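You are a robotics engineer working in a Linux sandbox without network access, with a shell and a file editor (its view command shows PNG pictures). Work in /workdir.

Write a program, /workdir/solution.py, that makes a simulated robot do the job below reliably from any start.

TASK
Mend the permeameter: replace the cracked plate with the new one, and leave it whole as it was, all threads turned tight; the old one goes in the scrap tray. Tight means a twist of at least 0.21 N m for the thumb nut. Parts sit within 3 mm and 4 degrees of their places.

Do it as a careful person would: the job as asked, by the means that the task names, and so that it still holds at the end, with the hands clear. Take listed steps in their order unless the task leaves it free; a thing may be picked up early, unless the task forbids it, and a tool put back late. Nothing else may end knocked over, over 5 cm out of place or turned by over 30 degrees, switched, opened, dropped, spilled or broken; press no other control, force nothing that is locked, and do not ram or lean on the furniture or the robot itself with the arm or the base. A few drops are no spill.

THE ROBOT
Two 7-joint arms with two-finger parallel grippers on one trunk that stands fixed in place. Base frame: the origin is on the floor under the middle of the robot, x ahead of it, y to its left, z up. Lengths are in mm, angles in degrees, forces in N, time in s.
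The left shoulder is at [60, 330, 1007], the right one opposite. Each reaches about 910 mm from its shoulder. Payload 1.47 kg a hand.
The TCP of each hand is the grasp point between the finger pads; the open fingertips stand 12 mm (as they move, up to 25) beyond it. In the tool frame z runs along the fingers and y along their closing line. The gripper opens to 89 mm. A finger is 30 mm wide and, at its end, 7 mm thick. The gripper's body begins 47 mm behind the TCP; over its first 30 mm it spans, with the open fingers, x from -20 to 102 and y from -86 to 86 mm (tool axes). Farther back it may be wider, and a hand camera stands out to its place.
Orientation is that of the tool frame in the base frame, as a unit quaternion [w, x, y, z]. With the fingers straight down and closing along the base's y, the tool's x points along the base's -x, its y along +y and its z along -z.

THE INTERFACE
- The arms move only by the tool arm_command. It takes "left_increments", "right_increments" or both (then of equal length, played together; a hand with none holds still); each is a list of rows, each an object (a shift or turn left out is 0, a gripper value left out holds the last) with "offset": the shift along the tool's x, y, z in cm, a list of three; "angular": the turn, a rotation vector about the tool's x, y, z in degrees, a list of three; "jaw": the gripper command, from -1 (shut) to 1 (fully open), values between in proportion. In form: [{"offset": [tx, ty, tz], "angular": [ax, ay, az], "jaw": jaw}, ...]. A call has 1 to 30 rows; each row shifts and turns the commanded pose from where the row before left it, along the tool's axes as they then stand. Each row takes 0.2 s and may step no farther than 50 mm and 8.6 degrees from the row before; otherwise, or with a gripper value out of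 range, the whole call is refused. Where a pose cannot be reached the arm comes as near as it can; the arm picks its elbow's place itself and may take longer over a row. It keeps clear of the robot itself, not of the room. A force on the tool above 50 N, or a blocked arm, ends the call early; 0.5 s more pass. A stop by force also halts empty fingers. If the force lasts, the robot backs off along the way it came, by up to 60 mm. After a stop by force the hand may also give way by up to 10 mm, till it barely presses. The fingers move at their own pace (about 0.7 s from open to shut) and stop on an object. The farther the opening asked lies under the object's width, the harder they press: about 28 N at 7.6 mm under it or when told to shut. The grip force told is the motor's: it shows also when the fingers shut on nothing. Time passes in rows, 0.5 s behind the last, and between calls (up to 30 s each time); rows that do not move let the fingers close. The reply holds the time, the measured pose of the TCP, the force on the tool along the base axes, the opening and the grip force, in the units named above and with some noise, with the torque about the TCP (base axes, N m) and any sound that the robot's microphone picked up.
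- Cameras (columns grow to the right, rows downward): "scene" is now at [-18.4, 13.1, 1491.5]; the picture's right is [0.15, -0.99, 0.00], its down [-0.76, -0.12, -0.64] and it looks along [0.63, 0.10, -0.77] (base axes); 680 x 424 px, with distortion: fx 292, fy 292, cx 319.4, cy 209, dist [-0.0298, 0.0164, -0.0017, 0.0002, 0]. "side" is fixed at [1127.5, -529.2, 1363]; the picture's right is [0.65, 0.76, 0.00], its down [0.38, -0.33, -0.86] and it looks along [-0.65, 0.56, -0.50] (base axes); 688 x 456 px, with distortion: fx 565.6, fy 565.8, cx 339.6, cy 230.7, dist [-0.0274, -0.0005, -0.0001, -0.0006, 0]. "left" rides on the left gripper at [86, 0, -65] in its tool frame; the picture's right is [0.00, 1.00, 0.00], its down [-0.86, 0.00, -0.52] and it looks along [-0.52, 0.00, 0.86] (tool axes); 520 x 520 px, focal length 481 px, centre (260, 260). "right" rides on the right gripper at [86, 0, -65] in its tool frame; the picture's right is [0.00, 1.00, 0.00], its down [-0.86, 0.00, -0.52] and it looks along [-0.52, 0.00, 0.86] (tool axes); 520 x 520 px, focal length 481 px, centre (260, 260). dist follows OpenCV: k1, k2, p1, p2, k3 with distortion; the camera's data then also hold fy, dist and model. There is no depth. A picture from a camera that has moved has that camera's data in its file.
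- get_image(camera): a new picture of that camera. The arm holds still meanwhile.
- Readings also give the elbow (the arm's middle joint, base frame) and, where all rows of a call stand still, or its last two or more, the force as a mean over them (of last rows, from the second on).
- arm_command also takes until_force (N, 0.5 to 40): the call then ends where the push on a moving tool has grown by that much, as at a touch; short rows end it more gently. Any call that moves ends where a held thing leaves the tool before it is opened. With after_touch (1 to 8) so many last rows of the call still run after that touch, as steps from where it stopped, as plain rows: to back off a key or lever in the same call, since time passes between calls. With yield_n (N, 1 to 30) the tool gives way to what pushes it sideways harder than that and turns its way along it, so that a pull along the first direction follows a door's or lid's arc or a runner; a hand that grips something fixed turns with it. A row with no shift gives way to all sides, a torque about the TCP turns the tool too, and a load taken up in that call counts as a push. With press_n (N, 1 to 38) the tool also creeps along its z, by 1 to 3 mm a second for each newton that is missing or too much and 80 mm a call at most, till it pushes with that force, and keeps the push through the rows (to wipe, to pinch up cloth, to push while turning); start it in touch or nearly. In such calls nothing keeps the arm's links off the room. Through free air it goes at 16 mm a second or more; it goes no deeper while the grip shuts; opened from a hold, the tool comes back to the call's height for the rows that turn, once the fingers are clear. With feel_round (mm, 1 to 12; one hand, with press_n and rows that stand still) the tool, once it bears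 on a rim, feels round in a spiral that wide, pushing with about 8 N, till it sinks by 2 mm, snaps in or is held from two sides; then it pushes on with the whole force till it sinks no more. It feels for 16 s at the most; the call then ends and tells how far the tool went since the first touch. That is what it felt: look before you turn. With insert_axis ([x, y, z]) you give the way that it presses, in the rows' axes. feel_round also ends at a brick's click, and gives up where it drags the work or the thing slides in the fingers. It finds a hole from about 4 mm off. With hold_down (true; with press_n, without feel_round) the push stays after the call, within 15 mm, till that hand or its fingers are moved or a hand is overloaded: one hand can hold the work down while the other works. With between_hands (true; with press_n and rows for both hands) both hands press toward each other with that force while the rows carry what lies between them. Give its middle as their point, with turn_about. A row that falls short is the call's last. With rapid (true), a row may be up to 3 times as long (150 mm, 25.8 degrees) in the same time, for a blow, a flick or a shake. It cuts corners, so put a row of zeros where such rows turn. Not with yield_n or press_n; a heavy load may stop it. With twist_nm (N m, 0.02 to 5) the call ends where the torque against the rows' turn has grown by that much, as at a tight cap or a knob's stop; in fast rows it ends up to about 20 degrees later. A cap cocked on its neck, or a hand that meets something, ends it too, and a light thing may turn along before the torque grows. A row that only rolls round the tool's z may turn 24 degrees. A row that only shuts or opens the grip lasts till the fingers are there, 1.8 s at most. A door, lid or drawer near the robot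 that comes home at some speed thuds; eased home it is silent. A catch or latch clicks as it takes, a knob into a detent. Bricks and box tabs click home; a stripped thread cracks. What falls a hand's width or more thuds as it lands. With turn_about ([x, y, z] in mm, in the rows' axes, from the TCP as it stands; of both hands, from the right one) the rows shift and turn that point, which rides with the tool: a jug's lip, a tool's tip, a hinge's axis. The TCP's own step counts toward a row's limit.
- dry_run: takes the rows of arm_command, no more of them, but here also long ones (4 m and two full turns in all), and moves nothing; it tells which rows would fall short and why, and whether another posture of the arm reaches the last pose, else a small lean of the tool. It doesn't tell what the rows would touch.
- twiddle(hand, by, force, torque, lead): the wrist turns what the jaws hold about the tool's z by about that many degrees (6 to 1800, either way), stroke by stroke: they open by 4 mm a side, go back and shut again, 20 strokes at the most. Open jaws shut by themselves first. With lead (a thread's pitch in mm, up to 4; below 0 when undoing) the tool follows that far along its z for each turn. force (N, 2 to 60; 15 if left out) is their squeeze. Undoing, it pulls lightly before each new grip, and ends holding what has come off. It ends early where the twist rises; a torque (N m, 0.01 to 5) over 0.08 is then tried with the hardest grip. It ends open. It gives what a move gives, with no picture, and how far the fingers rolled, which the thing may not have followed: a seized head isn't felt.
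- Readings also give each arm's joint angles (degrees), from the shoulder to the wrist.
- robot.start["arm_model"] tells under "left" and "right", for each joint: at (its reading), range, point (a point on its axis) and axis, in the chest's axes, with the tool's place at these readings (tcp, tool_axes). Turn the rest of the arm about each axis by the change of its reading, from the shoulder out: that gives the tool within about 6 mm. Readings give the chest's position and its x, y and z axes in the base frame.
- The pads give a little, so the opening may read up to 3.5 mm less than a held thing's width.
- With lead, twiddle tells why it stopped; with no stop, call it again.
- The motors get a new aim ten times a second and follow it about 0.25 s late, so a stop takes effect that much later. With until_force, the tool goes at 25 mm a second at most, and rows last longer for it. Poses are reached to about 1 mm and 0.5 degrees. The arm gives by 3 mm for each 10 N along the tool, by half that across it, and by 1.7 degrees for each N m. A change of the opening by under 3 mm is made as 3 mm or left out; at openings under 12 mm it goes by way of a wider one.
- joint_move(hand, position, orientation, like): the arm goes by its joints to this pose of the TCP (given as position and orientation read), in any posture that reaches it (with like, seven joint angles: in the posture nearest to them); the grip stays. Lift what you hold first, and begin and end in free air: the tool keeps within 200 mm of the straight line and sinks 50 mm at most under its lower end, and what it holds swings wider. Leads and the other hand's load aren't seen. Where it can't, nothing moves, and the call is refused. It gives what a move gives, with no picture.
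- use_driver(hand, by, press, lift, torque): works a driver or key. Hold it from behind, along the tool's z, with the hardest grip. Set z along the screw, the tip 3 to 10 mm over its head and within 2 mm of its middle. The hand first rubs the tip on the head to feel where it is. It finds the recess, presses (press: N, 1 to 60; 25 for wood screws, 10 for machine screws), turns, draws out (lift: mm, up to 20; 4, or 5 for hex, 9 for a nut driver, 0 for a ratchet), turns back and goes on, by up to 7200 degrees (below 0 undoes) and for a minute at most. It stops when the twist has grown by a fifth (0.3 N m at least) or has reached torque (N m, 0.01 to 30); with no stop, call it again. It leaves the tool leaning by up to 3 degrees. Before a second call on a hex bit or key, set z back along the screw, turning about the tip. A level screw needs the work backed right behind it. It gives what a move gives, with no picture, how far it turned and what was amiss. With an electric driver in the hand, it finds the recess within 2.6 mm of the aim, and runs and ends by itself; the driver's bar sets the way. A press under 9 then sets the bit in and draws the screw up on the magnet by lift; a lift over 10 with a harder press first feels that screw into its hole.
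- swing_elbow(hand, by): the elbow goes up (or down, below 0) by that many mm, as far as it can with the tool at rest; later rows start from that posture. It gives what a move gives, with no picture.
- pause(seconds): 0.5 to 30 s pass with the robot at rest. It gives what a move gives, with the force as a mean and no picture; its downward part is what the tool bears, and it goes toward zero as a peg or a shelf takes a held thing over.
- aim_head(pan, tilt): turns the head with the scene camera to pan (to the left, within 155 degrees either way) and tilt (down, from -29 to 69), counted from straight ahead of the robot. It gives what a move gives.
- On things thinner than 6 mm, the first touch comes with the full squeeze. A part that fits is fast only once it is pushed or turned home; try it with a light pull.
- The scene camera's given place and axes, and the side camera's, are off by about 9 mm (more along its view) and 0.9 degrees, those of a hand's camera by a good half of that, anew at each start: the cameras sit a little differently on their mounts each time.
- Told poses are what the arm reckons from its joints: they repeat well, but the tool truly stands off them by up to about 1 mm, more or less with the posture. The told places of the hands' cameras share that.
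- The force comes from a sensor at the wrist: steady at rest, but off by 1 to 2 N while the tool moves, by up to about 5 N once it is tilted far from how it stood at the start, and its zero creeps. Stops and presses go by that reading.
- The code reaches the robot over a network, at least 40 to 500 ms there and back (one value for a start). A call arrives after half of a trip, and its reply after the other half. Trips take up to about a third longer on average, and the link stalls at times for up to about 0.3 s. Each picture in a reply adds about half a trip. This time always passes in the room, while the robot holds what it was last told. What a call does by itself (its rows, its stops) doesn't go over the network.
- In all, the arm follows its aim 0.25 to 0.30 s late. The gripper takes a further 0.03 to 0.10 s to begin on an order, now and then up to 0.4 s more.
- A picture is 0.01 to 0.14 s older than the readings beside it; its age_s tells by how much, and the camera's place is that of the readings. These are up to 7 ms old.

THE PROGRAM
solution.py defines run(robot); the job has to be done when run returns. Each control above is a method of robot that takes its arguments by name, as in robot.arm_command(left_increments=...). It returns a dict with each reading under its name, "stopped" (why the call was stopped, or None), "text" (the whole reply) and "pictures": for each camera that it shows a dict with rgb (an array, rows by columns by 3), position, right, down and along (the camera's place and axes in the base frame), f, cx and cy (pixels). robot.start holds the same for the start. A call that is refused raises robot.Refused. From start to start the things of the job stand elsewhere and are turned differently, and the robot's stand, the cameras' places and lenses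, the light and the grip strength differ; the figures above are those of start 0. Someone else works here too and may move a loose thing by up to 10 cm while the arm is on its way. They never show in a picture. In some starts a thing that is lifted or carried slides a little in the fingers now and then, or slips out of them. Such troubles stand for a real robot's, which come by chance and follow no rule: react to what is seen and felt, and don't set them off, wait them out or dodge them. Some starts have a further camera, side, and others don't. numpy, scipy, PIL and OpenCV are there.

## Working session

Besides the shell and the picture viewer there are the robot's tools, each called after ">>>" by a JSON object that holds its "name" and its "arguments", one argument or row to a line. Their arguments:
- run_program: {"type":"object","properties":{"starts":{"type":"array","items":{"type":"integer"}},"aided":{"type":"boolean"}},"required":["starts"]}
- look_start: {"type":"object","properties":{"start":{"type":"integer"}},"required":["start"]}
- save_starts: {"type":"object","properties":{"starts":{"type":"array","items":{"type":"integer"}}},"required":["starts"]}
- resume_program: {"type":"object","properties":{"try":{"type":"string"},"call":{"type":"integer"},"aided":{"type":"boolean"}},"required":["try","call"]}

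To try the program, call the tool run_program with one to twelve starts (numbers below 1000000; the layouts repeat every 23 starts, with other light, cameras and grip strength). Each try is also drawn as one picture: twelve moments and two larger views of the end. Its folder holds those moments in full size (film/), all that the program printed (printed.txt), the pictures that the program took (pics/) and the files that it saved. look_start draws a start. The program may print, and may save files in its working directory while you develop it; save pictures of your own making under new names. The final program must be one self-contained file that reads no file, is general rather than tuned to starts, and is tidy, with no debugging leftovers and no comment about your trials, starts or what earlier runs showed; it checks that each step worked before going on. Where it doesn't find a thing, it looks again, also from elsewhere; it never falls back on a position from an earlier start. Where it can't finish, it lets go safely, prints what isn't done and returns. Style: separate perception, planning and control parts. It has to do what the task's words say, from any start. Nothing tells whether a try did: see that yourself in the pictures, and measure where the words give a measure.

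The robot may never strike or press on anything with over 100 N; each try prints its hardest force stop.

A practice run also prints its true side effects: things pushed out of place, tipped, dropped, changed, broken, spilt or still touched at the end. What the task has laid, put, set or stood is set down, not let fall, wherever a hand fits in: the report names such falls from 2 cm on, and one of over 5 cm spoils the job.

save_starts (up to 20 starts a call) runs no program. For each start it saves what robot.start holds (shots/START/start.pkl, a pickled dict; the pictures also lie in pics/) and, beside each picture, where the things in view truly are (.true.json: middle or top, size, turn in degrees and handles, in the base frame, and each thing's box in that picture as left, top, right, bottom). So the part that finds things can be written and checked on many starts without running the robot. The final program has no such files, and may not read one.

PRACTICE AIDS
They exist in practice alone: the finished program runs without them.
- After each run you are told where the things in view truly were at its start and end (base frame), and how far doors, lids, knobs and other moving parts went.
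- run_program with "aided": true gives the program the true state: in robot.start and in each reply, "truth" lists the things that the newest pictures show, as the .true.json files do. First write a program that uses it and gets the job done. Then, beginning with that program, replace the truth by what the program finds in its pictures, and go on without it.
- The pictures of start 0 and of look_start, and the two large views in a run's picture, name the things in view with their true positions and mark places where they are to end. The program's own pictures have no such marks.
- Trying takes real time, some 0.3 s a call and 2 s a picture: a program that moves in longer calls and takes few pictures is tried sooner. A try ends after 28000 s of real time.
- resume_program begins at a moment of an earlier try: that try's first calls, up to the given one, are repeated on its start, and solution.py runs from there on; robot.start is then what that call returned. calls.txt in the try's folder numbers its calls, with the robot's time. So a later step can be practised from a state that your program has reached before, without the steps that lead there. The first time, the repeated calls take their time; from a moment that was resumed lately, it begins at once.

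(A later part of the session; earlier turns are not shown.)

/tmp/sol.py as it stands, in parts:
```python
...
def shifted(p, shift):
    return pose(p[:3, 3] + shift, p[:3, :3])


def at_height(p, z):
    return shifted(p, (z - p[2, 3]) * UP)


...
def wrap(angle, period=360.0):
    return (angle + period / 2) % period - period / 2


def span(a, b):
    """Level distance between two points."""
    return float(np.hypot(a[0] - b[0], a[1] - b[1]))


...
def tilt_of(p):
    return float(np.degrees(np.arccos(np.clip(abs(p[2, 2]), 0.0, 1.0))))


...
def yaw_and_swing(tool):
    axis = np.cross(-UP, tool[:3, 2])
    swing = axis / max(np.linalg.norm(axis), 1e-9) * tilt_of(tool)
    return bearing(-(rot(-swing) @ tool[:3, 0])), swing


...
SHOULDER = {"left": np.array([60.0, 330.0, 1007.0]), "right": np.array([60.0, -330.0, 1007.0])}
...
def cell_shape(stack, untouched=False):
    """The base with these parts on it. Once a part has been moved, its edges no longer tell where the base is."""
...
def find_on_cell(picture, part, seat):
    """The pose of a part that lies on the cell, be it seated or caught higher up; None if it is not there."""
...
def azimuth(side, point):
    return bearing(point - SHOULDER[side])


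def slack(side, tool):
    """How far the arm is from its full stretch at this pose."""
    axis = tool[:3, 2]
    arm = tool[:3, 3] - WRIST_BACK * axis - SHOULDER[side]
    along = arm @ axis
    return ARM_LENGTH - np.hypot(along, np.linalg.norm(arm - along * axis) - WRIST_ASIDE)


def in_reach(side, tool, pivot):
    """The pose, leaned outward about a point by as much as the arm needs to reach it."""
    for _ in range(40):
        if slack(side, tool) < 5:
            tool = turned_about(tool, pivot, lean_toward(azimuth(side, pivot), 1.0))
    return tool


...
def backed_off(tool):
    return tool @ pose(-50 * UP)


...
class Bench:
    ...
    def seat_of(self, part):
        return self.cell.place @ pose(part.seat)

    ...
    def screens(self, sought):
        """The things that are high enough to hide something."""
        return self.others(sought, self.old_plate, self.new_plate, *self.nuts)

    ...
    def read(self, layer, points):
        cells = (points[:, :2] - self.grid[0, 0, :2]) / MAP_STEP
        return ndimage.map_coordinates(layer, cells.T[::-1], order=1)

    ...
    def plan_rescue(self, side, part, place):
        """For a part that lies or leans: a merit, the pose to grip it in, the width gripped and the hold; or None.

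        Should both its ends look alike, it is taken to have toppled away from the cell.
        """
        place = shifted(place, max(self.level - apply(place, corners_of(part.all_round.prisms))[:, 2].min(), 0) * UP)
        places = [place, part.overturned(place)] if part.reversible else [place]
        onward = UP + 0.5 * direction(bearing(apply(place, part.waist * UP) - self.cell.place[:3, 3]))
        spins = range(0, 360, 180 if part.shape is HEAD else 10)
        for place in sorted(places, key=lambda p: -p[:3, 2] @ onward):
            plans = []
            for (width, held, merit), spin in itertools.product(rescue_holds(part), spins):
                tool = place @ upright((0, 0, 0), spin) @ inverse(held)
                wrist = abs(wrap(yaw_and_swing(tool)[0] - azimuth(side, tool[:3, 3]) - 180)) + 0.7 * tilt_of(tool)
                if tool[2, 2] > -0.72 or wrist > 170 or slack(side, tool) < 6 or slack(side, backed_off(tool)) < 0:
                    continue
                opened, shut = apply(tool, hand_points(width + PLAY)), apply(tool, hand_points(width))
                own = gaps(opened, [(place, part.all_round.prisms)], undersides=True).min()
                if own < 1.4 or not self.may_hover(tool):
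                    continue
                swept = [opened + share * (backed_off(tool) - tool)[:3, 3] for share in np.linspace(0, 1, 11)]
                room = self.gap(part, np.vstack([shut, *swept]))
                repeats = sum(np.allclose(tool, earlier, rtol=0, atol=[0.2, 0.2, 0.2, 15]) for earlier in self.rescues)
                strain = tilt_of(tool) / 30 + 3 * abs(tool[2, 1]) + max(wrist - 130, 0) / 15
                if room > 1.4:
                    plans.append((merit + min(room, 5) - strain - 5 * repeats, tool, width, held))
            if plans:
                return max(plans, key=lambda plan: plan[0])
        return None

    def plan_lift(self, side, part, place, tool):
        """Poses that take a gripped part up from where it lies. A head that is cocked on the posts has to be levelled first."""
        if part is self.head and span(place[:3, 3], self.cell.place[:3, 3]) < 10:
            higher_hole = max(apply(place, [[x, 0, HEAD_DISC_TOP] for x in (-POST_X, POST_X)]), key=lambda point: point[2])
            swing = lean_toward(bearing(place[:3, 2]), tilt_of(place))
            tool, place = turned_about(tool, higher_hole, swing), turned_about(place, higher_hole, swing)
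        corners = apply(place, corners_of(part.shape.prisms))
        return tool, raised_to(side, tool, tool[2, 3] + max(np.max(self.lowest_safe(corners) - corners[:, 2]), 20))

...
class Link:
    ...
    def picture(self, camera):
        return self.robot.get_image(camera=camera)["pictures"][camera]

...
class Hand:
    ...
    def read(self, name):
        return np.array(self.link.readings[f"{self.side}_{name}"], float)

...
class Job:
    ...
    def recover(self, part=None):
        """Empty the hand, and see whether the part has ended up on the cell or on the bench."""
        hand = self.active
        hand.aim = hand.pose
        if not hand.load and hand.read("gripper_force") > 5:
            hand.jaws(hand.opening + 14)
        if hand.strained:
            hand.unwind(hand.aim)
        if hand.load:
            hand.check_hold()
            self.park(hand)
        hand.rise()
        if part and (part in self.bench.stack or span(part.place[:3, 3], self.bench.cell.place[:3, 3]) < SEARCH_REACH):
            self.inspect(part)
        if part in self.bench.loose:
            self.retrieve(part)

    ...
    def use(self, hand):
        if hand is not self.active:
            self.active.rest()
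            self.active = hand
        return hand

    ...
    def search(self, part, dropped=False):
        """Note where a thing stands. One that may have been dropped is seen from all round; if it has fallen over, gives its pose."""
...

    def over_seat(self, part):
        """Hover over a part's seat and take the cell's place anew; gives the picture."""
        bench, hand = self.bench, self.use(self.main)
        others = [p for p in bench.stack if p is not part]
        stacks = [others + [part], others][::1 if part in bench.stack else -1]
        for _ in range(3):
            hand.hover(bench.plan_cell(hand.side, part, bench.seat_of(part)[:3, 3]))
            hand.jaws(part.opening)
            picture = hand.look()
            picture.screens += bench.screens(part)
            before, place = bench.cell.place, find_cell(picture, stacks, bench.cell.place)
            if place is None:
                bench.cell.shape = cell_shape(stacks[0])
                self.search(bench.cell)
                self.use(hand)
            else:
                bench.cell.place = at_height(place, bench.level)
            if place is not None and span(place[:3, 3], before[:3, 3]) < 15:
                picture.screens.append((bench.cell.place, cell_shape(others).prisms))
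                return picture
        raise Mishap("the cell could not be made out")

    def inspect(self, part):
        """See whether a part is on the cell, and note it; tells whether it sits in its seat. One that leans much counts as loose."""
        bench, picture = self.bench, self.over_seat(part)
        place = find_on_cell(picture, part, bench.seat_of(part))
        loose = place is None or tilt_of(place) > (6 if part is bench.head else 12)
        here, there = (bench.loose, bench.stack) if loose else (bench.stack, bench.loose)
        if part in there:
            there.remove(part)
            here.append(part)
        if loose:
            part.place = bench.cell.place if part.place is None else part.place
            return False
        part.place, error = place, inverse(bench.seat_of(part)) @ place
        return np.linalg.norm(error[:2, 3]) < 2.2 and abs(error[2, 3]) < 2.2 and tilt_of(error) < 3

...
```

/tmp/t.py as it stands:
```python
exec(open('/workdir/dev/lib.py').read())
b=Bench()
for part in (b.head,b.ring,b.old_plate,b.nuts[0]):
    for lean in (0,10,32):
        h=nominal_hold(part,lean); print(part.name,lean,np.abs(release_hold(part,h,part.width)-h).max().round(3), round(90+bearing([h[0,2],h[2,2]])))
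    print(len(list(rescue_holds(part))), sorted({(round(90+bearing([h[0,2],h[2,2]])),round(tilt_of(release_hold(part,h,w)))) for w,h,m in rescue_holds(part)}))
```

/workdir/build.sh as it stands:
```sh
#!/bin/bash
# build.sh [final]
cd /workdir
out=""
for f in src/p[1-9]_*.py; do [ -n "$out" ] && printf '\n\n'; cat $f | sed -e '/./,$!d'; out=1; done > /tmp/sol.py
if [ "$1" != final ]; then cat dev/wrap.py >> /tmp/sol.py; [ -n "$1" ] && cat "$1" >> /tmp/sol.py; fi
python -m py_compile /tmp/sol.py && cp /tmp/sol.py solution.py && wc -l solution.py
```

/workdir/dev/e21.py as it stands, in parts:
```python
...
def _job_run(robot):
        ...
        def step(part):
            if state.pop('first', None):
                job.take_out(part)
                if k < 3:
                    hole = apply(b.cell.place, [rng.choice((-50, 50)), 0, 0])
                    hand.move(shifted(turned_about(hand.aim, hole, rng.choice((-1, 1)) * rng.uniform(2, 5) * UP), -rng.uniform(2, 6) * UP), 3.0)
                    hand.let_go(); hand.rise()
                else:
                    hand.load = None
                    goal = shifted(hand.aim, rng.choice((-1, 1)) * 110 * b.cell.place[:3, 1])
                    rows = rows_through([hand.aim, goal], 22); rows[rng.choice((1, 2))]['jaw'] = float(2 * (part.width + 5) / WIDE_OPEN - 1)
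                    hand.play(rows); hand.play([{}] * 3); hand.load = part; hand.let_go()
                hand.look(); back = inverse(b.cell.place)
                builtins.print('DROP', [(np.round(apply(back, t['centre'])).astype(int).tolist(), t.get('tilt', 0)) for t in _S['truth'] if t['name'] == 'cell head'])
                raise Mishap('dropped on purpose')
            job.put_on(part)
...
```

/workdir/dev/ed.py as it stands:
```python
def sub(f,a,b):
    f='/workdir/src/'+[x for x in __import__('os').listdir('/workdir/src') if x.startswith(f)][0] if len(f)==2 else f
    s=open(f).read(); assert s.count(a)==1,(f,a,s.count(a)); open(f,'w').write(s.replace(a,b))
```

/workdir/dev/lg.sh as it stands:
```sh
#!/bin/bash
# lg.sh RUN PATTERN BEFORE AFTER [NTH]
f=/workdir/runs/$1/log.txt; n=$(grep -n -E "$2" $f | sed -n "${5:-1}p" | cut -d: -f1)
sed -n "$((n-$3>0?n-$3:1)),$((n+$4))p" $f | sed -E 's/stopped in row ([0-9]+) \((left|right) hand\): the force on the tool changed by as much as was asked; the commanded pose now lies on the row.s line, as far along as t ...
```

>>> {"name": "run_program", "arguments": {
  "starts": [12,13,21,1,7,9],
  "aided": true
}}

```text
start 12: the program ran to its end; ended at 1702 s after 697 calls; force stops 0; side effects: none; picture: runs/037_start12/film.png
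truly, at the start (base frame, mm): cell base middle [645.0, 203.0, 795.0], turned -125.0 degrees; new plate middle [759.0, 1.0, 744.0], turned 113.0 degrees; brass soil ring middle [650.0, 212.0, 791.0], turned -125.0 degrees; cell head middle [650.0, 212.0, 832.0], turned -125.0 degrees; thumb nut middle [679.0, 253.0, 841.0], turned -125.0 degrees; thumb nut middle [622.0, 170.0, 841.0], turned -125.0 degrees; cracked plate middle [650.0, 211.0, 766.0], turned -125.0 degrees; scrap top [760.0, -170.0, 744.0], turned -90.0 degrees
truly, at the end (base frame, mm): cell base middle [644.0, 203.0, 795.0], turned -125.0 degrees; new plate middle [759.0, 1.0, 744.0], turned 113.0 degrees; brass soil ring middle [650.0, 211.0, 791.0], turned -125.0 degrees; cell head middle [649.0, 212.0, 832.0], turned 55.0 degrees; thumb nut middle [683.0, 67.0, 748.0], turned 137.0 degrees; thumb nut middle [737.0, 332.0, 748.0], turned 100.0 degrees; cracked plate middle [650.0, 211.0, 766.0], turned -125.0 degrees; scrap top [760.0, -170.0, 744.0], turned -90.0 degrees
DROP [([2, 3, 113], 13)]
594s   dropped on purpose
637s   the head has fallen over
DROP [([0, 4, 113], 12)]
826s   dropped on purpose
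942s   the cell is nowhere to be seen
995s   the head has fallen over
DROP [([2, -5, 113], 13)]
1178s   dropped on purpose
1221s   the head has fallen over
DROP [([-16, -119, 22], 0)]
1408s   dropped on purpose
DROP [([0, -91, 22], 0)]
1532s   dropped on purpose
tilts []
calls 697 sim 1701.3 real 1286

start 13: the program ran to its end; ended at 1804 s after 909 calls; force stops 0; side effects: none; picture: runs/037_start13/film.png
truly, at the start (base frame, mm): cell base middle [662.0, 151.0, 795.0], turned -101.0 degrees; new plate middle [605.0, -35.0, 744.0], turned -70.0 degrees; brass soil ring middle [664.0, 161.0, 791.0], turned -101.0 degrees; cell head middle [664.0, 161.0, 832.0], turned -101.0 degrees; thumb nut middle [674.0, 210.0, 841.0], turned -101.0 degrees; thumb nut middle [654.0, 112.0, 841.0], turned -101.0 degrees; cracked plate middle [664.0, 161.0, 766.0], turned -101.0 degrees; scrap top [760.0, -170.0, 744.0], turned -90.0 degrees
truly, at the end (base frame, mm): cell base middle [662.0, 151.0, 795.0], turned -101.0 degrees; new plate middle [605.0, -35.0, 744.0], turned -70.0 degrees; brass soil ring middle [665.0, 161.0, 791.0], turned -99.0 degrees; cell head middle [686.0, 158.0, 832.0], turned 77.0 degrees; thumb nut middle [522.0, 73.0, 748.0], turned 78.0 degrees; thumb nut middle [720.0, 296.0, 748.0], turned 117.0 degrees; cracked plate middle [664.0, 161.0, 766.0], turned -101.0 degrees; scrap top [760.0, -170.0, 744.0], turned -90.0 degrees
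DROP [([1, 4, 112], 13)]
531s   dropped on purpose
564s   the head has fallen over
DROP [([-3, -4, 112], 13)]
714s   dropped on purpose
747s   the head has fallen over
DROP [([-3, 6, 111], 13)]
894s   dropped on purpose
926s   the head has fallen over
964s   the head slipped out of the fingers
DROP [([7, 97, 15], 129)]
1063s   dropped on purpose
1096s   the head has fallen over
1183s   the head has fallen over
1341s   a pose was out of reach
1454s   the cell is nowhere to be seen
1564s   the cell is nowhere to be seen
1675s   the cell is nowhere to be seen
1784s   the cell is nowhere to be seen
1799s   something is in the hand's way
1799s Not done 4
tilts []
calls 909 sim 1804.3 real 1389

start 21: the program ran to its end; ended at 1045 s after 472 calls; force stops 0; side effects: none; picture: runs/037_start21/film.png
truly, at the start (base frame, mm): cell base middle [689.0, 173.0, 795.0], turned -42.0 degrees; new plate middle [558.0, -102.0, 744.0], turned -107.0 degrees; brass soil ring middle [681.0, 180.0, 791.0], turned -42.0 degrees; cell head middle [681.0, 180.0, 832.0], turned -42.0 degrees; thumb nut middle [644.0, 214.0, 841.0], turned -42.0 degrees; thumb nut middle [718.0, 146.0, 841.0], turned -42.0 degrees; cracked plate middle [681.0, 180.0, 766.0], turned -42.0 degrees; scrap top [760.0, -170.0, 744.0], turned -90.0 degrees
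truly, at the end (base frame, mm): cell base middle [689.0, 173.0, 795.0], turned -42.0 degrees; new plate middle [558.0, -102.0, 744.0], turned -107.0 degrees; brass soil ring middle [681.0, 179.0, 791.0], turned -42.0 degrees; cell head middle [749.0, 258.0, 755.0], turned -43.0 degrees; thumb nut middle [546.0, 164.0, 748.0], turned 81.0 degrees; thumb nut middle [585.0, 292.0, 748.0], turned 176.0 degrees; cracked plate middle [681.0, 180.0, 766.0], turned -42.0 degrees; scrap top [760.0, -170.0, 744.0], turned -90.0 degrees
DROP [([1, -3, 113], 12)]
511s   dropped on purpose
543s   the head has fallen over
DROP [([-1, -3, 113], 12)]
707s   dropped on purpose
738s   the head has fallen over
DROP [([1, 0, 93], 0)]
892s   dropped on purpose
DROP [([2, -104, 16], 129)]
916s   dropped on purpose
933s   the head has fallen over
933s   the head lies where no hand can grip it
960s   the head has fallen over
960s   the head lies where no hand can grip it
984s   the head has fallen over
984s   the head lies where no hand can grip it
1008s   the head has fallen over
1008s   the head lies where no hand can grip it
1033s   the head has fallen over
1033s   the head lies where no hand can grip it
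1033s Not done 3
tilts [('cell ', 129)]
calls 472 sim 1044.9 real 888

start 1: the program ran to its end; ended at 1145 s after 441 calls; force stops 0; side effects: none; picture: runs/037_start1/film.png
truly, at the start (base frame, mm): cell base middle [685.0, -8.0, 795.0], turned -47.0 degrees; new plate middle [589.0, -243.0, 744.0], turned -162.0 degrees; brass soil ring middle [678.0, -1.0, 791.0], turned -47.0 degrees; cell head middle [678.0, -1.0, 832.0], turned -47.0 degrees; thumb nut middle [644.0, 36.0, 841.0], turned -47.0 degrees; thumb nut middle [712.0, -37.0, 841.0], turned -47.0 degrees; cracked plate middle [678.0, -1.0, 766.0], turned -47.0 degrees; scrap top [760.0, -270.0, 744.0], turned -90.0 degrees
truly, at the end (base frame, mm): cell base middle [685.0, -8.0, 795.0], turned -47.0 degrees; new plate middle [589.0, -243.0, 744.0], turned -162.0 degrees; brass soil ring middle [678.0, -1.0, 791.0], turned -47.0 degrees; cell head middle [672.0, -4.0, 851.0], turned -54.0 degrees; thumb nut middle [543.0, -169.0, 748.0], turned -140.0 degrees; thumb nut middle [558.0, -97.0, 748.0], turned -164.0 degrees; cracked plate middle [678.0, -1.0, 766.0], turned -47.0 degrees; scrap top [760.0, -270.0, 744.0], turned -90.0 degrees
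DROP [([2, 7, 112], 13)]
530s   dropped on purpose
647s   the cell is nowhere to be seen
773s   the cell is nowhere to be seen
896s   the cell is nowhere to be seen
1019s   the cell is nowhere to be seen
1139s   the cell is nowhere to be seen
1139s Not done 0
tilts [('cell ', 13)]
calls 441 sim 1144.8 real 876

start 7: the program ran to its end; ended at 1755 s after 703 calls; force stops 0; side effects: none; picture: runs/037_start7/film.png
truly, at the start (base frame, mm): cell base middle [682.0, 142.0, 795.0], turned -133.0 degrees; new plate middle [794.0, -112.0, 744.0], turned -57.0 degrees; brass soil ring middle [688.0, 149.0, 791.0], turned -133.0 degrees; cell head middle [688.0, 149.0, 832.0], turned -133.0 degrees; thumb nut middle [723.0, 185.0, 841.0], turned -133.0 degrees; thumb nut middle [654.0, 113.0, 841.0], turned -133.0 degrees; cracked plate middle [689.0, 149.0, 766.0], turned -133.0 degrees; scrap top [585.0, -223.0, 744.0], turned 60.0 degrees; scrap tray middle [585.0, -223.0, 754.0], turned 60.0 degrees
truly, at the end (base frame, mm): cell base middle [681.0, 142.0, 795.0], turned -133.0 degrees; new plate middle [794.0, -112.0, 744.0], turned -57.0 degrees; brass soil ring middle [688.0, 150.0, 791.0], turned -133.0 degrees; cell head middle [692.0, 143.0, 851.0], turned 39.0 degrees; thumb nut middle [544.0, 300.0, 748.0], turned 157.0 degrees; thumb nut middle [552.0, 157.0, 748.0], turned 102.0 degrees; cracked plate middle [688.0, 149.0, 766.0], turned -133.0 degrees; scrap top [585.0, -223.0, 744.0], turned 60.0 degrees
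DROP [([1, 5, 113], 12)]
570s   dropped on purpose
611s   the head has fallen over
DROP [([1, 4, 113], 12)]
797s   dropped on purpose
908s   the cell is nowhere to be seen
961s   the head has fallen over
DROP [([-2, -7, 112], 13)]
1138s   dropped on purpose
1258s   the cell is nowhere to be seen
1381s   the cell is nowhere to be seen
1504s   the cell is nowhere to be seen
1629s   the cell is nowhere to be seen
1750s   the cell is nowhere to be seen
1750s Not done 2
tilts [('cell ', 13)]
calls 703 sim 1754.9 real 1240

start 9: the program ran to its end; ended at 1573 s after 758 calls; force stops 0; side effects: none; picture: runs/037_start9/film.png
truly, at the start (base frame, mm): cell base middle [601.0, 147.0, 795.0], turned -124.0 degrees; new plate middle [763.0, 97.0, 744.0], turned -19.0 degrees; brass soil ring middle [606.0, 156.0, 791.0], turned -124.0 degrees; cell head middle [606.0, 156.0, 832.0], turned -124.0 degrees; thumb nut middle [634.0, 197.0, 841.0], turned -124.0 degrees; thumb nut middle [579.0, 114.0, 841.0], turned -124.0 degrees; cracked plate middle [606.0, 156.0, 766.0], turned -124.0 degrees; scrap top [670.0, -63.0, 744.0], turned 93.0 degrees; scrap tray middle [670.0, -63.0, 754.0], turned 93.0 degrees
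truly, at the end (base frame, mm): cell base middle [601.0, 148.0, 795.0], turned -123.0 degrees; new plate middle [763.0, 97.0, 744.0], turned -19.0 degrees; brass soil ring middle [608.0, 155.0, 791.0], turned -123.0 degrees; cell head middle [626.0, 144.0, 844.0], turned -123.0 degrees; thumb nut middle [759.0, 348.0, 748.0], turned -158.0 degrees; thumb nut middle [591.0, 364.0, 748.0], turned -137.0 degrees; cracked plate middle [606.0, 156.0, 766.0], turned -123.0 degrees; scrap top [670.0, -63.0, 744.0], turned 93.0 degrees
DROP [([1, -6, 113], 13)]
536s   dropped on purpose
569s   the head has fallen over
DROP [([-2, -3, 113], 12)]
714s   dropped on purpose
746s   the head has fallen over
DROP [([1, -2, 113], 12)]
892s   dropped on purpose
924s   the head has fallen over
DROP [([0, -23, 105], 44)]
1074s   dropped on purpose
1178s   the cell is nowhere to be seen
1277s   the cell is nowhere to be seen
1377s   the cell is nowhere to be seen
1473s   the cell is nowhere to be seen
1568s   the cell is nowhere to be seen
1568s Not done 3
tilts [('cell ', 44)]
calls 758 sim 1572.6 real 1197
```

```bash
cd /workdir; W=200 dev/lg.sh 037_start13 "a pose was out of reach" 12 22 1; python /tmp/t.py >/dev/null; grep -E "find_fallen" runs/037_start21/log.txt | tail -5 | head -1
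```

```text
636 1328s l jaw p[664. 161. 911.1] F[0.8 0. 0.4] Mz 0.00 w 44.4 g 0 J 10,34,8,-83 [jaws<over_seat<inspect<take_out]
 find_cell #638: cell at [664. 161.1 739.6] yaw 78.6 tilt 0.0 sup 0.97/242 pur 0.98 ERR [-0. -0.3] z -0.4 yaw -0.4 
 find_on_cell #638: cell head at [663.5 161.2 810.6] yaw 78.5 tilt 0.0 sup 0.96/259 pur 0.97 ERR [0.5 0.2] z -0.4 yaw 0.5 
639 1333s l 16rows u5.0 p[664. 161.3 848.4] F[ 0.7 -0.2 0.6] Mz 0.01 w 44.4 g 0 J 10,38,7,-83 [feel<approach<grasp<take_out]
640 1334s l jaw p[663.9 161.1 849.4] F[ 0.7 -0.1 0.3] Mz 0.01 w 31.8 g 28 J 10,37,7,-83 [jaws<shut_on<grasp<take_out]
641 1338s l 19rows u10.0 p[664.2 160.7 886.8] F[ 1.1 -0.5 -1.4] Mz 0.00 w 31.8 g 28 J 10,35,8,-83 [feel<take_out<step]
 find_in_hand #643: cell head at [664. 161.1 848. ] yaw 78.4 tilt 0.0 sup 0.90/221 pur 0.99 ERR [0. 0.1] z -0.0 yaw 0.4 held [-0.1 -0. 38.5] change [-0.1 -0. 0.8]
644 1341s l 6rows p[747.5 144.2 886.7] F[ 0.8 -0.1 0. ] Mz -0.01 w 36.3 g 0 J 14,69,7,-85 JOINTS [13.8, 69.3, 7.0, 21.7, -6.5, 89.2, -85.2] 0.1 right_joint angles: [24.1, -42.2, -26.7, 122.4, -17.8, 9
##### 1341s a pose was out of reach
645 1343s l 8rows p[ 748. 144.9 1029. ] F[ 0.9 -0.6 -0.4] Mz 0.00 w 36.3 g 0 J 13,48,6,-85 [follow<move<lift_clear<unwind]
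646 1346s l joint_move {'position': [600.6056411827182, 183.89886817200141, 1099.5885541433036], 'like': [15.123167671308002, 25.0, 0.0, 60.0, 0.0, 95.0, -86.48345472252569], 'orientation': [0.0, -0.6
647 1348s l 7rows p[664.6 161. 911.4] F[ 1.4 -0.1 0.3] Mz 0.00 w 36.3 g 0 J 10,34,7,-83 [follow<move<hover<over_seat]
648 1349s l jaw p[664.6 161.1 911.5] F[ 1.1 -0.2 0.1] Mz 0.00 w 44.4 g 0 J 10,34,7,-83 [jaws<over_seat<inspect<recover]
 find_cell #650: cell NONE 
651 1354s l 11rows p[ 718.8 145.2 1027. ] F[ 1.1 -0.7 0.4] Mz 0.00 w 44.4 g 0 J 18,45,-6,-1 [follow<move<hover<views]
 find #653: cell NONE 
654 1358s l 8rows p[ 664.6 61.3 1074.7] F[ 1.4 0. -0.4] Mz -0.01 w 44.4 g 0 J 23,40,4,-51 [follow<move<hover<views]
 find #656: cell NONE 
657 1364s l 15rows p[ 716.8 245.3 1075. ] F[ 1.2 -0.8 0.4] Mz 0.00 w 44.4 g 0 J 13,41,-14,48 [follow<move<hover<views]
 find #659: cell NONE 
660 1369s l 15rows p[ 330.7 431.4 1118.9] F[ 1.1 -0.6 0.1] Mz 0.00 w 44.4 g 0 J 12,-39,-20,63 [follow<move<rest<clues]
661 1370s r aim_head {'pan': 0, 'tilt': 48} p[ 330.4 -430.1 1120. ] F[-0.5 0.1 -0.3] Mz 0.02 w 88.8 g 0 J 24,-42,-27,-98 [look_from_head<clues<search<over_seat]
      find_fallen #397 (4 pictures, 5 s): cell head at [748.9 257.9 753.8] tilt 128 ERR [-0.1 -0.1 -1.2] ttilt 129
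```

```bash
cd /workdir; W=170 dev/lg.sh 037_start13 "964s   the head slipped" 8 6 1; grep -E "find_fallen|plan_rescue|#####" runs/037_start13/log.txt | sed -n 17,40p | cut -c1-140
```

```text
401 944s l 1rows u5.0 p[646.9 151. 915.1] F[ 1.2 -0.4 0.4] Mz 0.04 w 44.4 g 0 J 28,26,-10,108 [feel<approach<stand_up<retrieve]
402 945s l idle p[646.9 151. 915.1] F[ 1.3 -0.5 0.1] Mz 0.04 w 44.4 g 0 J 28,26,-10,108 [trim<stand_up<retrieve<recover]
403 948s l 13rows u5.0 p[655.3 158.1 866.4] F[ 1. -0.6 0.3] Mz 0.04 w 44.4 g 0 J 27,30,-10,108 [feel<approach<stand_up<retrieve]
404 949s l jaw p[655.4 158.1 866.4] F[ 0.5 -0.1 0.4] Mz 0.01 w 31.8 g 28 J 27,30,-10,108 [jaws<shut_on<stand_up<retrieve]
405 951s l 5rows u10.0 p[658.5 160.7 875.4] F[ 0.3 -0.1 0.3] Mz 0.03 w 31.8 g 28 J 20,34,-5,98 [feel<stand_up<retrieve<recover]
406 954s l 11rows u10.0 p[659. 160.9 895.3] F[ 1. -0.4 -1.6] Mz -0.01 w 31.8 g 28 J 20,33,-5,98 [feel<stand_up<retrieve<recover]
407 963s l 30rows p[581.4 306.7 811.8] F[ 0.7 -0.2 -0.3] Mz 0.00 w 16.3 g 0 J -6,22,9,-4 stopped in row 24 (left hand): the held thing left the tool [follow<carry<park<st
408 964s l jaw p[581.2 306.8 811.6] F[ 0.4 -0.3 -0.2] Mz 0.00 w 44.4 g 0 J -6,22,9,-4 [jaws<let_go<follow<carry]
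##### 964s the head slipped out of the fingers
409 966s l 5rows p[580.8 306.2 911.7] F[ 0.6 -0.6 -0.4] Mz 0.00 w 44.4 g 0 J -7,13,10,-6 [follow<move<rise<recover]
410 967s l 4rows p[660.8 302.7 970.8] F[ 0.6 -0.3 -0.1] Mz 0.00 w 44.4 g 0 J -4,26,9,2 [follow<move<hover<views]
413 970s l 8rows p[ 632.4 207.7 1021.2] F[ 1. -0.2 0. ] Mz 0.01 w 44.4 g 0 J -3,23,20,-46 [follow<move<hover<views]
##### 894s   dropped on purpose
      find_fallen #396 (8 pictures, 7 s): cell head at [657.9 160.6 851.5] tilt 13 ERR [-0.1  0.6  0.5] ttilt 13
##### 926s   the head has fallen over
      plan_rescue left tool tilt 13 width 32 release lean 0 swing [ 8.1 -9.8  0. ] L 0 merit 5.8
      plan_rescue right tool tilt 13 width 32 release lean 0 swing [ 8.1 -9.8  0. ] L 0 merit 4.9
##### 964s   the head slipped out of the fingers
      find_fallen #433 (8 pictures, 8 s): cell head at [580.  283.1 760.4] tilt 1 ERR [-0.   0.1 -0.6] ttilt 0
##### 1063s   dropped on purpose
      find_fallen #507 (8 pictures, 9 s): cell head at [570.3 187.5 755.2] tilt 128 ERR [0.3 0.5 0.2] ttilt 129
##### 1096s   the head has fallen over
      plan_rescue left tool tilt 8 width 58 release lean 60 swing [ 5.8  6.2 -0. ] L 120 merit -4.3
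      plan_rescue right tool tilt 7 width 58 release lean 60 swing [-1.3 -7.1  0. ] L 135 merit -8.3
      find_fallen #555 (8 pictures, 9 s): cell head at [608.5 498.2 755.7] tilt 128 ERR [0.5 0.2 0.7] ttilt 129
##### 1183s   the head has fallen over
      plan_rescue left tool tilt 38 width 58 release lean 60 swing [-37.2   7.9   0. ] L 90 merit -1.9
      plan_rescue right None
      find_fallen #600 (8 pictures, 9 s): cell head at [602.5 447.4 760.4] tilt 0 ERR [ 0.5  0.4 -0.6] ttilt 0
##### 1341s   a pose was out of reach
##### 1454s   the cell is nowhere to be seen
##### 1564s   the cell is nowhere to be seen
##### 1675s   the cell is nowhere to be seen
##### 1784s   the cell is nowhere to be seen
      plan_rescue left tool tilt 0 width 32 release lean 0 swing [-0. -0.  0.] L 0 merit 6.7
      plan_rescue right tool tilt 30 width 32 release lean 30 swing [29.4 -6.   0. ] L 30 merit 1.6
```

```bash
cd /workdir; cat > /tmp/e.py <<'EOF'
exec(open('/workdir/dev/ed.py').read())
sub('p6', '''    def over_seat(self, part):
        """Hover over a part's seat and take the cell's place anew; gives the picture."""
''', '''    def over_seat(self, part, dropped=False):
        """Hover over a part's seat and take the cell's place anew, unless a dropped part hides it; gives the picture."""
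''')
sub('p6', '''            if place is None:
                bench.cell.shape = cell_shape(stacks[0])
                self.search(bench.cell)
                self.use(hand)
            else:
                bench.cell.place = at_height(place, bench.level)
            if place is not None and span(place[:3, 3], before[:3, 3]) < 15:
                picture.screens.append((bench.cell.place, cell_shape(others).prisms))
                return picture
''', '''            if place is None and not dropped:
                bench.cell.shape = cell_shape(stacks[0])
                self.search(bench.cell)
                self.use(hand)
                continue
            bench.cell.place = before if place is None else at_height(place, bench.level)
            if span(bench.cell.place[:3, 3], before[:3, 3]) < 15:
                picture.screens.append((bench.cell.place, cell_shape(others).prisms))
                return picture
''')
sub('p6', '''    def inspect(self, part):
''', '''    def inspect(self, part, dropped=False):
''')
sub('p6', "bench, picture = self.bench, self.over_seat(part)", "bench, picture = self.bench, self.over_seat(part, dropped)")
sub('p6', '''SEARCH_REACH):
            self.inspect(part)
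''', '''SEARCH_REACH):
            self.inspect(part, dropped=True)
''')
sub('/workdir/dev/e21.py', "goal = shifted(hand.aim, rng.choice((-1, 1)) * 110 * b.cell.place[:3, 1])", "goal = min((shifted(hand.aim, s * 110 * b.cell.place[:3, 1]) for s in (1, -1)), key=lambda g: span(g[:3, 3], SHOULDER[hand.side]))")
sub('/workdir/dev/e21.py', "if k < 3:", "if k < 2:")
sub('/workdir/dev/e21.py', "rng.choice((1, 2))", "rng.choice((0, 1, 1))")
sub('/workdir/dev/e21.py', "rng.uniform(2, 5)", "rng.uniform(3, 12)")
EOF
python /tmp/e.py; ./build.sh dev/e21.py
```

```text
2027 solution.py
```

>>> {"name": "run_program", "arguments": {
  "starts": [12,13,10,1,7,9,5,18],
  "aided": true
}}

```text
start 12: the program ran to its end; ended at 1568 s after 624 calls; force stops 0; side effects: none; picture: runs/038_start12/film.png
truly, at the start (base frame, mm): cell base middle [645.0, 203.0, 795.0], turned -125.0 degrees; new plate middle [759.0, 1.0, 744.0], turned 113.0 degrees; brass soil ring middle [650.0, 212.0, 791.0], turned -125.0 degrees; cell head middle [650.0, 212.0, 832.0], turned -125.0 degrees; thumb nut middle [679.0, 253.0, 841.0], turned -125.0 degrees; thumb nut middle [622.0, 170.0, 841.0], turned -125.0 degrees; cracked plate middle [650.0, 211.0, 766.0], turned -125.0 degrees; scrap top [760.0, -170.0, 744.0], turned -90.0 degrees
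truly, at the end (base frame, mm): cell base middle [644.0, 203.0, 795.0], turned -124.0 degrees; new plate middle [759.0, 1.0, 744.0], turned 113.0 degrees; brass soil ring middle [649.0, 212.0, 791.0], turned -125.0 degrees; cell head middle [555.0, 288.0, 755.0], turned 70.0 degrees; thumb nut middle [682.0, 67.0, 748.0], turned 135.0 degrees; thumb nut middle [746.0, 324.0, 748.0], turned 99.0 degrees; cracked plate middle [650.0, 211.0, 766.0], turned -124.0 degrees; scrap top [760.0, -170.0, 744.0], turned -90.0 degrees
DROP [([2, 11, 99], 14)]
586s   dropped on purpose
627s   the head has fallen over
DROP [([-1, 14, 93], 0)]
816s   dropped on purpose
859s   the head has fallen over
DROP [([-13, 123, 16], 129)]
1040s   dropped on purpose
1083s   the head has fallen over
DROP [([11, 121, 16], 129)]
1277s   dropped on purpose
1322s   the head has fallen over
1322s   the head lies where no hand can grip it
1380s   the head has fallen over
1380s   the head lies where no hand can grip it
1437s   the head has fallen over
1437s   the head lies where no hand can grip it
1495s   the head has fallen over
1495s   the head lies where no hand can grip it
1552s   the head has fallen over
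1552s   the head lies where no hand can grip it
1552s Not done 3
tilts [('cell ', 129)]
calls 624 sim 1567.9 real 1136

start 13: the program ran to its end; ended at 1517 s after 747 calls; force stops 0; side effects: none; picture: runs/038_start13/film.png
truly, at the start (base frame, mm): cell base middle [662.0, 151.0, 795.0], turned -101.0 degrees; new plate middle [605.0, -35.0, 744.0], turned -70.0 degrees; brass soil ring middle [664.0, 161.0, 791.0], turned -101.0 degrees; cell head middle [664.0, 161.0, 832.0], turned -101.0 degrees; thumb nut middle [674.0, 210.0, 841.0], turned -101.0 degrees; thumb nut middle [654.0, 112.0, 841.0], turned -101.0 degrees; cracked plate middle [664.0, 161.0, 766.0], turned -101.0 degrees; scrap top [760.0, -170.0, 744.0], turned -90.0 degrees
truly, at the end (base frame, mm): cell base middle [662.0, 151.0, 795.0], turned -101.0 degrees; new plate middle [605.0, -35.0, 744.0], turned -70.0 degrees; brass soil ring middle [662.0, 161.0, 791.0], turned -102.0 degrees; cell head middle [663.0, 161.0, 832.0], turned 79.0 degrees; thumb nut middle [530.0, 97.0, 748.0], turned 122.0 degrees; thumb nut middle [728.0, 297.0, 748.0], turned 116.0 degrees; cracked plate middle [664.0, 161.0, 766.0], turned -101.0 degrees; scrap top [760.0, -170.0, 744.0], turned -90.0 degrees
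DROP [([-3, -15, 98], 12)]
529s   dropped on purpose
561s   the head has fallen over
DROP [([-3, 9, 111], 11)]
709s   dropped on purpose
742s   the head has fallen over
780s   the head slipped out of the fingers
DROP [([-5, 86, 15], 129)]
885s   dropped on purpose
918s   the head has fallen over
DROP [([-24, 119, 15], 129)]
1086s   dropped on purpose
1120s   the head has fallen over
1244s   the head slipped out of the fingers
DROP [([-1, 23, 92], 0)]
1348s   dropped on purpose
1381s   the head has fallen over
tilts []
calls 747 sim 1517.5 real 1167

start 10: the program ran to its end; ended at 1491 s after 642 calls; force stops 0; side effects: wj cell head on the floor; picture: runs/038_start10/film.png
truly, at the start (base frame, mm): cell base middle [649.0, 10.0, 795.0], turned -75.0 degrees; new plate middle [770.0, -27.0, 744.0], turned 103.0 degrees; brass soil ring middle [646.0, 20.0, 791.0], turned -75.0 degrees; cell head middle [646.0, 20.0, 832.0], turned -75.0 degrees; thumb nut middle [633.0, 68.0, 841.0], turned -75.0 degrees; thumb nut middle [659.0, -29.0, 841.0], turned -75.0 degrees; cracked plate middle [646.0, 20.0, 766.0], turned -75.0 degrees; scrap top [760.0, -270.0, 744.0], turned -90.0 degrees
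truly, at the end (base frame, mm): cell base middle [649.0, 10.0, 795.0], turned -75.0 degrees; new plate middle [770.0, -27.0, 744.0], turned 103.0 degrees; brass soil ring middle [647.0, 20.0, 791.0], turned -81.0 degrees; cell head middle [422.0, -138.0, 21.0], turned 135.0 degrees; thumb nut middle [734.0, 235.0, 748.0], turned 111.0 degrees; thumb nut middle [576.0, -101.0, 748.0], turned 160.0 degrees; cracked plate middle [648.0, 20.0, 766.0], turned -76.0 degrees; scrap top [760.0, -270.0, 744.0], turned -90.0 degrees
DROP [([5, 22, 93], 0)]
531s   dropped on purpose
570s   the head has fallen over
DROP [([2, -16, 93], 0)]
746s   dropped on purpose
784s   the head has fallen over
DROP [([-92, 258, -718], 0)]
956s   dropped on purpose
1058s   the head is nowhere to be seen
1165s   the head is nowhere to be seen
1272s   the head is nowhere to be seen
1379s   the head is nowhere to be seen
1485s   the head is nowhere to be seen
1485s Not done 2
tilts []
calls 642 sim 1491.0 real 1050

start 1: the program ran to its end; ended at 1310 s after 594 calls; force stops 0; side effects: none; picture: runs/038_start1/film.png
truly, at the start (base frame, mm): cell base middle [685.0, -8.0, 795.0], turned -47.0 degrees; new plate middle [589.0, -243.0, 744.0], turned -162.0 degrees; brass soil ring middle [678.0, -1.0, 791.0], turned -47.0 degrees; cell head middle [678.0, -1.0, 832.0], turned -47.0 degrees; thumb nut middle [644.0, 36.0, 841.0], turned -47.0 degrees; thumb nut middle [712.0, -37.0, 841.0], turned -47.0 degrees; cracked plate middle [678.0, -1.0, 766.0], turned -47.0 degrees; scrap top [760.0, -270.0, 744.0], turned -90.0 degrees
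truly, at the end (base frame, mm): cell base middle [687.0, -8.0, 795.0], turned -49.0 degrees; new plate middle [589.0, -243.0, 744.0], turned -162.0 degrees; brass soil ring middle [680.0, 0.0, 791.0], turned -51.0 degrees; cell head middle [553.0, -127.0, 769.0], turned 134.0 degrees; thumb nut middle [553.0, -33.0, 748.0], turned -91.0 degrees; thumb nut middle [517.0, -125.0, 750.0], turned -170.0 degrees; cracked plate middle [680.0, 0.0, 766.0], turned -49.0 degrees; scrap top [760.0, -270.0, 744.0], turned -90.0 degrees
DROP [([2, -13, 93], 0)]
520s   dropped on purpose
555s   the head has fallen over
DROP [([3, -9, 111], 13)]
721s   dropped on purpose
755s   the head has fallen over
791s   the head is caught on something
835s   the head has fallen over
867s   the head is caught on something
902s   the head has fallen over
DROP [([-11, 179, 30], 20)]
1077s   dropped on purpose
1111s   the head has fallen over
1111s   the head lies where no hand can grip it
1156s   the head has fallen over
1156s   the head lies where no hand can grip it
1202s   the head has fallen over
1202s   the head lies where no hand can grip it
1248s   the head has fallen over
1248s   the head lies where no hand can grip it
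1295s   the head has fallen over
1295s   the head lies where no hand can grip it
1295s Not done 2
tilts [('cell ', 20), ('thumb', 20)]
calls 594 sim 1309.6 real 1026

start 7: the program ran to its end; ended at 1380 s after 559 calls; force stops 0; side effects: none; picture: runs/038_start7/film.png
truly, at the start (base frame, mm): cell base middle [682.0, 142.0, 795.0], turned -133.0 degrees; new plate middle [794.0, -112.0, 744.0], turned -57.0 degrees; brass soil ring middle [688.0, 149.0, 791.0], turned -133.0 degrees; cell head middle [688.0, 149.0, 832.0], turned -133.0 degrees; thumb nut middle [723.0, 185.0, 841.0], turned -133.0 degrees; thumb nut middle [654.0, 113.0, 841.0], turned -133.0 degrees; cracked plate middle [689.0, 149.0, 766.0], turned -133.0 degrees; scrap top [585.0, -223.0, 744.0], turned 60.0 degrees; scrap tray middle [585.0, -223.0, 754.0], turned 60.0 degrees
truly, at the end (base frame, mm): cell base middle [681.0, 143.0, 795.0], turned -133.0 degrees; new plate middle [794.0, -112.0, 744.0], turned -57.0 degrees; brass soil ring middle [688.0, 149.0, 791.0], turned -134.0 degrees; cell head middle [687.0, 150.0, 832.0], turned 47.0 degrees; thumb nut middle [545.0, 301.0, 748.0], turned 156.0 degrees; thumb nut middle [561.0, 165.0, 748.0], turned 102.0 degrees; cracked plate middle [688.0, 150.0, 766.0], turned -133.0 degrees; scrap top [585.0, -223.0, 744.0], turned 60.0 degrees
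DROP [([3, 9, 112], 12)]
576s   dropped on purpose
617s   the head has fallen over
658s   the head is caught on something
700s   the head has fallen over
DROP [([-2, 9, 111], 13)]
888s   dropped on purpose
929s   the head has fallen over
968s   the head is caught on something
1014s   the head has fallen over
DROP [([1, 1, 93], 0)]
1198s   dropped on purpose
DROP [([0, 1, 93], 0)]
1230s   dropped on purpose
DROP [([-11, 161, 22], 0)]
1263s   dropped on purpose
tilts []
calls 559 sim 1379.7 real 1028

start 9: the program ran to its end; ended at 614 s after 182 calls; force stops 0; side effects: none; picture: runs/038_start9/film.png
truly, at the start (base frame, mm): cell base middle [601.0, 147.0, 795.0], turned -124.0 degrees; new plate middle [763.0, 97.0, 744.0], turned -19.0 degrees; brass soil ring middle [606.0, 156.0, 791.0], turned -124.0 degrees; cell head middle [606.0, 156.0, 832.0], turned -124.0 degrees; thumb nut middle [634.0, 197.0, 841.0], turned -124.0 degrees; thumb nut middle [579.0, 114.0, 841.0], turned -124.0 degrees; cracked plate middle [606.0, 156.0, 766.0], turned -124.0 degrees; scrap top [670.0, -63.0, 744.0], turned 93.0 degrees; scrap tray middle [670.0, -63.0, 754.0], turned 93.0 degrees
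truly, at the end (base frame, mm): cell base middle [601.0, 147.0, 795.0], turned -124.0 degrees; new plate middle [763.0, 97.0, 744.0], turned -19.0 degrees; brass soil ring middle [606.0, 157.0, 791.0], turned -125.0 degrees; cell head middle [616.0, 151.0, 832.0], turned -113.0 degrees; thumb nut middle [542.0, 411.0, 748.0], turned -169.0 degrees; thumb nut middle [614.0, 395.0, 748.0], turned -174.0 degrees; cracked plate middle [607.0, 156.0, 766.0], turned -124.0 degrees; scrap top [670.0, -63.0, 744.0], turned 93.0 degrees
DROP [([1, -11, 93], 0)]
522s   dropped on purpose
537s   the fingers closed to 38 mm, not on the head
555s   the fingers closed to 38 mm, not on the head
573s   the fingers closed to 38 mm, not on the head
590s   the fingers closed to 38 mm, not on the head
608s   the fingers closed to 38 mm, not on the head
608s Not done 0
tilts []
calls 182 sim 613.9 real 482

start 5: the program ran to its end; ended at 1794 s after 758 calls; force stops 0; side effects: none; picture: runs/038_start5/film.png
truly, at the start (base frame, mm): cell base middle [713.0, 177.0, 795.0], turned -132.0 degrees; new plate middle [663.0, -119.0, 744.0], turned 47.0 degrees; brass soil ring middle [720.0, 185.0, 791.0], turned -132.0 degrees; cell head middle [720.0, 185.0, 832.0], turned -132.0 degrees; thumb nut middle [754.0, 221.0, 841.0], turned -132.0 degrees; thumb nut middle [686.0, 148.0, 841.0], turned -132.0 degrees; cracked plate middle [720.0, 185.0, 766.0], turned -132.0 degrees; scrap top [810.0, -170.0, 744.0], turned -90.0 degrees
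truly, at the end (base frame, mm): cell base middle [713.0, 177.0, 795.0], turned -132.0 degrees; new plate middle [663.0, -119.0, 744.0], turned 47.0 degrees; brass soil ring middle [719.0, 185.0, 791.0], turned -133.0 degrees; cell head middle [720.0, 184.0, 832.0], turned -133.0 degrees; thumb nut middle [721.0, 440.0, 748.0], turned -171.0 degrees; thumb nut middle [623.0, 64.0, 748.0], turned 155.0 degrees; cracked plate middle [721.0, 183.0, 766.0], turned -131.0 degrees; scrap top [810.0, -170.0, 744.0], turned -90.0 degrees
DROP [([2, 3, 113], 9)]
569s   dropped on purpose
610s   the head has fallen over
DROP [([-2, 8, 112], 10)]
793s   dropped on purpose
834s   the head has fallen over
DROP [([-26, 184, 15], 129)]
1023s   dropped on purpose
1064s   the head has fallen over
1161s   the head has fallen over
DROP [([9, 138, 15], 129)]
1353s   dropped on purpose
1395s   the head has fallen over
DROP [([16, 120, 15], 129)]
1584s   dropped on purpose
1625s   the head has fallen over
tilts []
calls 758 sim 1793.7 real 1276

start 18: the program ran to its end; ended at 1152 s after 459 calls; force stops 0; side effects: none; picture: runs/038_start18/film.png
truly, at the start (base frame, mm): cell base middle [736.0, 130.0, 795.0], turned -103.0 degrees; new plate middle [534.0, -154.0, 744.0], turned -50.0 degrees; brass soil ring middle [739.0, 140.0, 791.0], turned -103.0 degrees; cell head middle [738.0, 140.0, 832.0], turned -103.0 degrees; thumb nut middle [750.0, 188.0, 841.0], turned -103.0 degrees; thumb nut middle [727.0, 91.0, 841.0], turned -103.0 degrees; cracked plate middle [739.0, 140.0, 766.0], turned -103.0 degrees; scrap top [698.0, -149.0, 744.0], turned 29.0 degrees
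truly, at the end (base frame, mm): cell base middle [736.0, 130.0, 795.0], turned -103.0 degrees; new plate middle [534.0, -154.0, 744.0], turned -50.0 degrees; brass soil ring middle [738.0, 139.0, 791.0], turned -103.0 degrees; cell head middle [746.0, 135.0, 850.0], turned -113.0 degrees; thumb nut middle [571.0, 348.0, 748.0], turned 151.0 degrees; thumb nut middle [565.0, 109.0, 748.0], turned -61.0 degrees; cracked plate middle [739.0, 139.0, 766.0], turned -103.0 degrees; scrap top [698.0, -149.0, 744.0], turned 29.0 degrees
504s   the thumb nut slipped out of the fingers
538s   the thumb nut has fallen over
DROP [([-1, 4, 113], 13)]
674s   dropped on purpose
713s   the head has fallen over
DROP [([-2, -8, 111], 13)]
884s   dropped on purpose
923s   the head has fallen over
923s   the head lies where no hand can grip it
976s   the head has fallen over
976s   the head lies where no hand can grip it
1028s   the head has fallen over
1028s   the head lies where no hand can grip it
1082s   the head has fallen over
1082s   the head lies where no hand can grip it
1134s   the head has fallen over
1134s   the head lies where no hand can grip it
1134s Not done 1
tilts [('cell ', 13)]
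calls 459 sim 1151.4 real 887
```

```bash
cd /workdir; cat > /tmp/e.py <<'EOF'
exec(open('/workdir/dev/ed.py').read())
sub('p4', "if part is self.head and span(place[:3, 3], self.cell.place[:3, 3]) < 10:", "if part is self.head and span(place[:3, 3], self.cell.place[:3, 3]) < 30 and place[2, 2] > 0.9:")
sub('p4', '''                wrist = abs(wrap(yaw_and_swing(tool)[0] - azimuth(side, tool[:3, 3]) - 180)) + 0.7 * tilt_of(tool)
                if tool[2, 2] > -0.72 or wrist > 170 or slack(side, tool) < 6 or slack(side, backed_off(tool)) < 0:
''', '''                if tool[2, 2] > -0.72 or slack(side, tool) < 6 or slack(side, backed_off(tool)) < 0:
''')
sub('p4', '''                repeats = sum(np.allclose(tool, earlier, rtol=0, atol=[0.2, 0.2, 0.2, 15]) for earlier in self.rescues)
                strain = tilt_of(tool) / 30 + 3 * abs(tool[2, 1]) + max(wrist - 130, 0) / 15
                if room > 1.4:
                    plans.append((merit + min(room, 5) - strain - 5 * repeats, tool, width, held))
''', '''                repeats = sum(np.allclose(tool, earlier, rtol=0, atol=[0.2, 0.2, 0.2, 15]) for earlier in self.rescues)
                if room > 1.4:
                    plans.append((merit + min(room, 5) - strain(side, tool) - 5 * repeats, tool, width, held))
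''')
sub('p4', '''def in_reach(side, tool, pivot):
''', '''def strain(side, tool):
    """How awkward a pose is. With the wrist rolled to its limit, the arm has to swing its elbow out."""
    wrist = abs(wrap(yaw_and_swing(tool)[0] - azimuth(side, tool[:3, 3]) - 180)) + 0.7 * tilt_of(tool)
    return tilt_of(tool) / 30 + 3 * abs(tool[2, 1]) + max(wrist - 130, 0) / 15 + 8 * (wrist > 170)


def in_reach(side, tool, pivot):
''')
sub('p6', '''        """See whether a part is on the cell, and note it; tells whether it sits in its seat. One that leans much counts as loose."""
        bench, picture = self.bench, self.over_seat(part, dropped)
        place = find_on_cell(picture, part, bench.seat_of(part))
        loose = place is None or tilt_of(place) > (6 if part is bench.head else 12)
''', '''        """See whether a part is on the cell, and note it; tells whether it sits in its seat. One far askew counts as loose."""
        bench, picture = self.bench, self.over_seat(part, dropped)
        place = find_on_cell(picture, part, bench.seat_of(part))
        most_tilt, most_shift = (6, 5) if part is bench.head else (12, np.inf)
        loose = place is None or tilt_of(place) > most_tilt or span(place[:3, 3], bench.seat_of(part)[:3, 3]) > most_shift
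''')
EOF
python /tmp/e.py; for s in 12 1; do n=$(grep "find_fallen" runs/038_start$s/log.txt | tail -1 | grep -o "#[0-9]*" | tr -d '#'); python dev/g2.py 038_start$s:$n; done; ./build.sh dev/e21.py
```

```text
038_start12:621 head tilt 128 [570.  282.1 768.1] low -0.5
    left tilt 23 L 105 w 58 aside -11.2 depth 8.6 slack 299 (np.float64(-13.599474609724503),)
    right None
038_start1:591 head tilt 20 [ 546.1 -128.4  748.1] low -0.2
    left None
    right None
2032 solution.py
```

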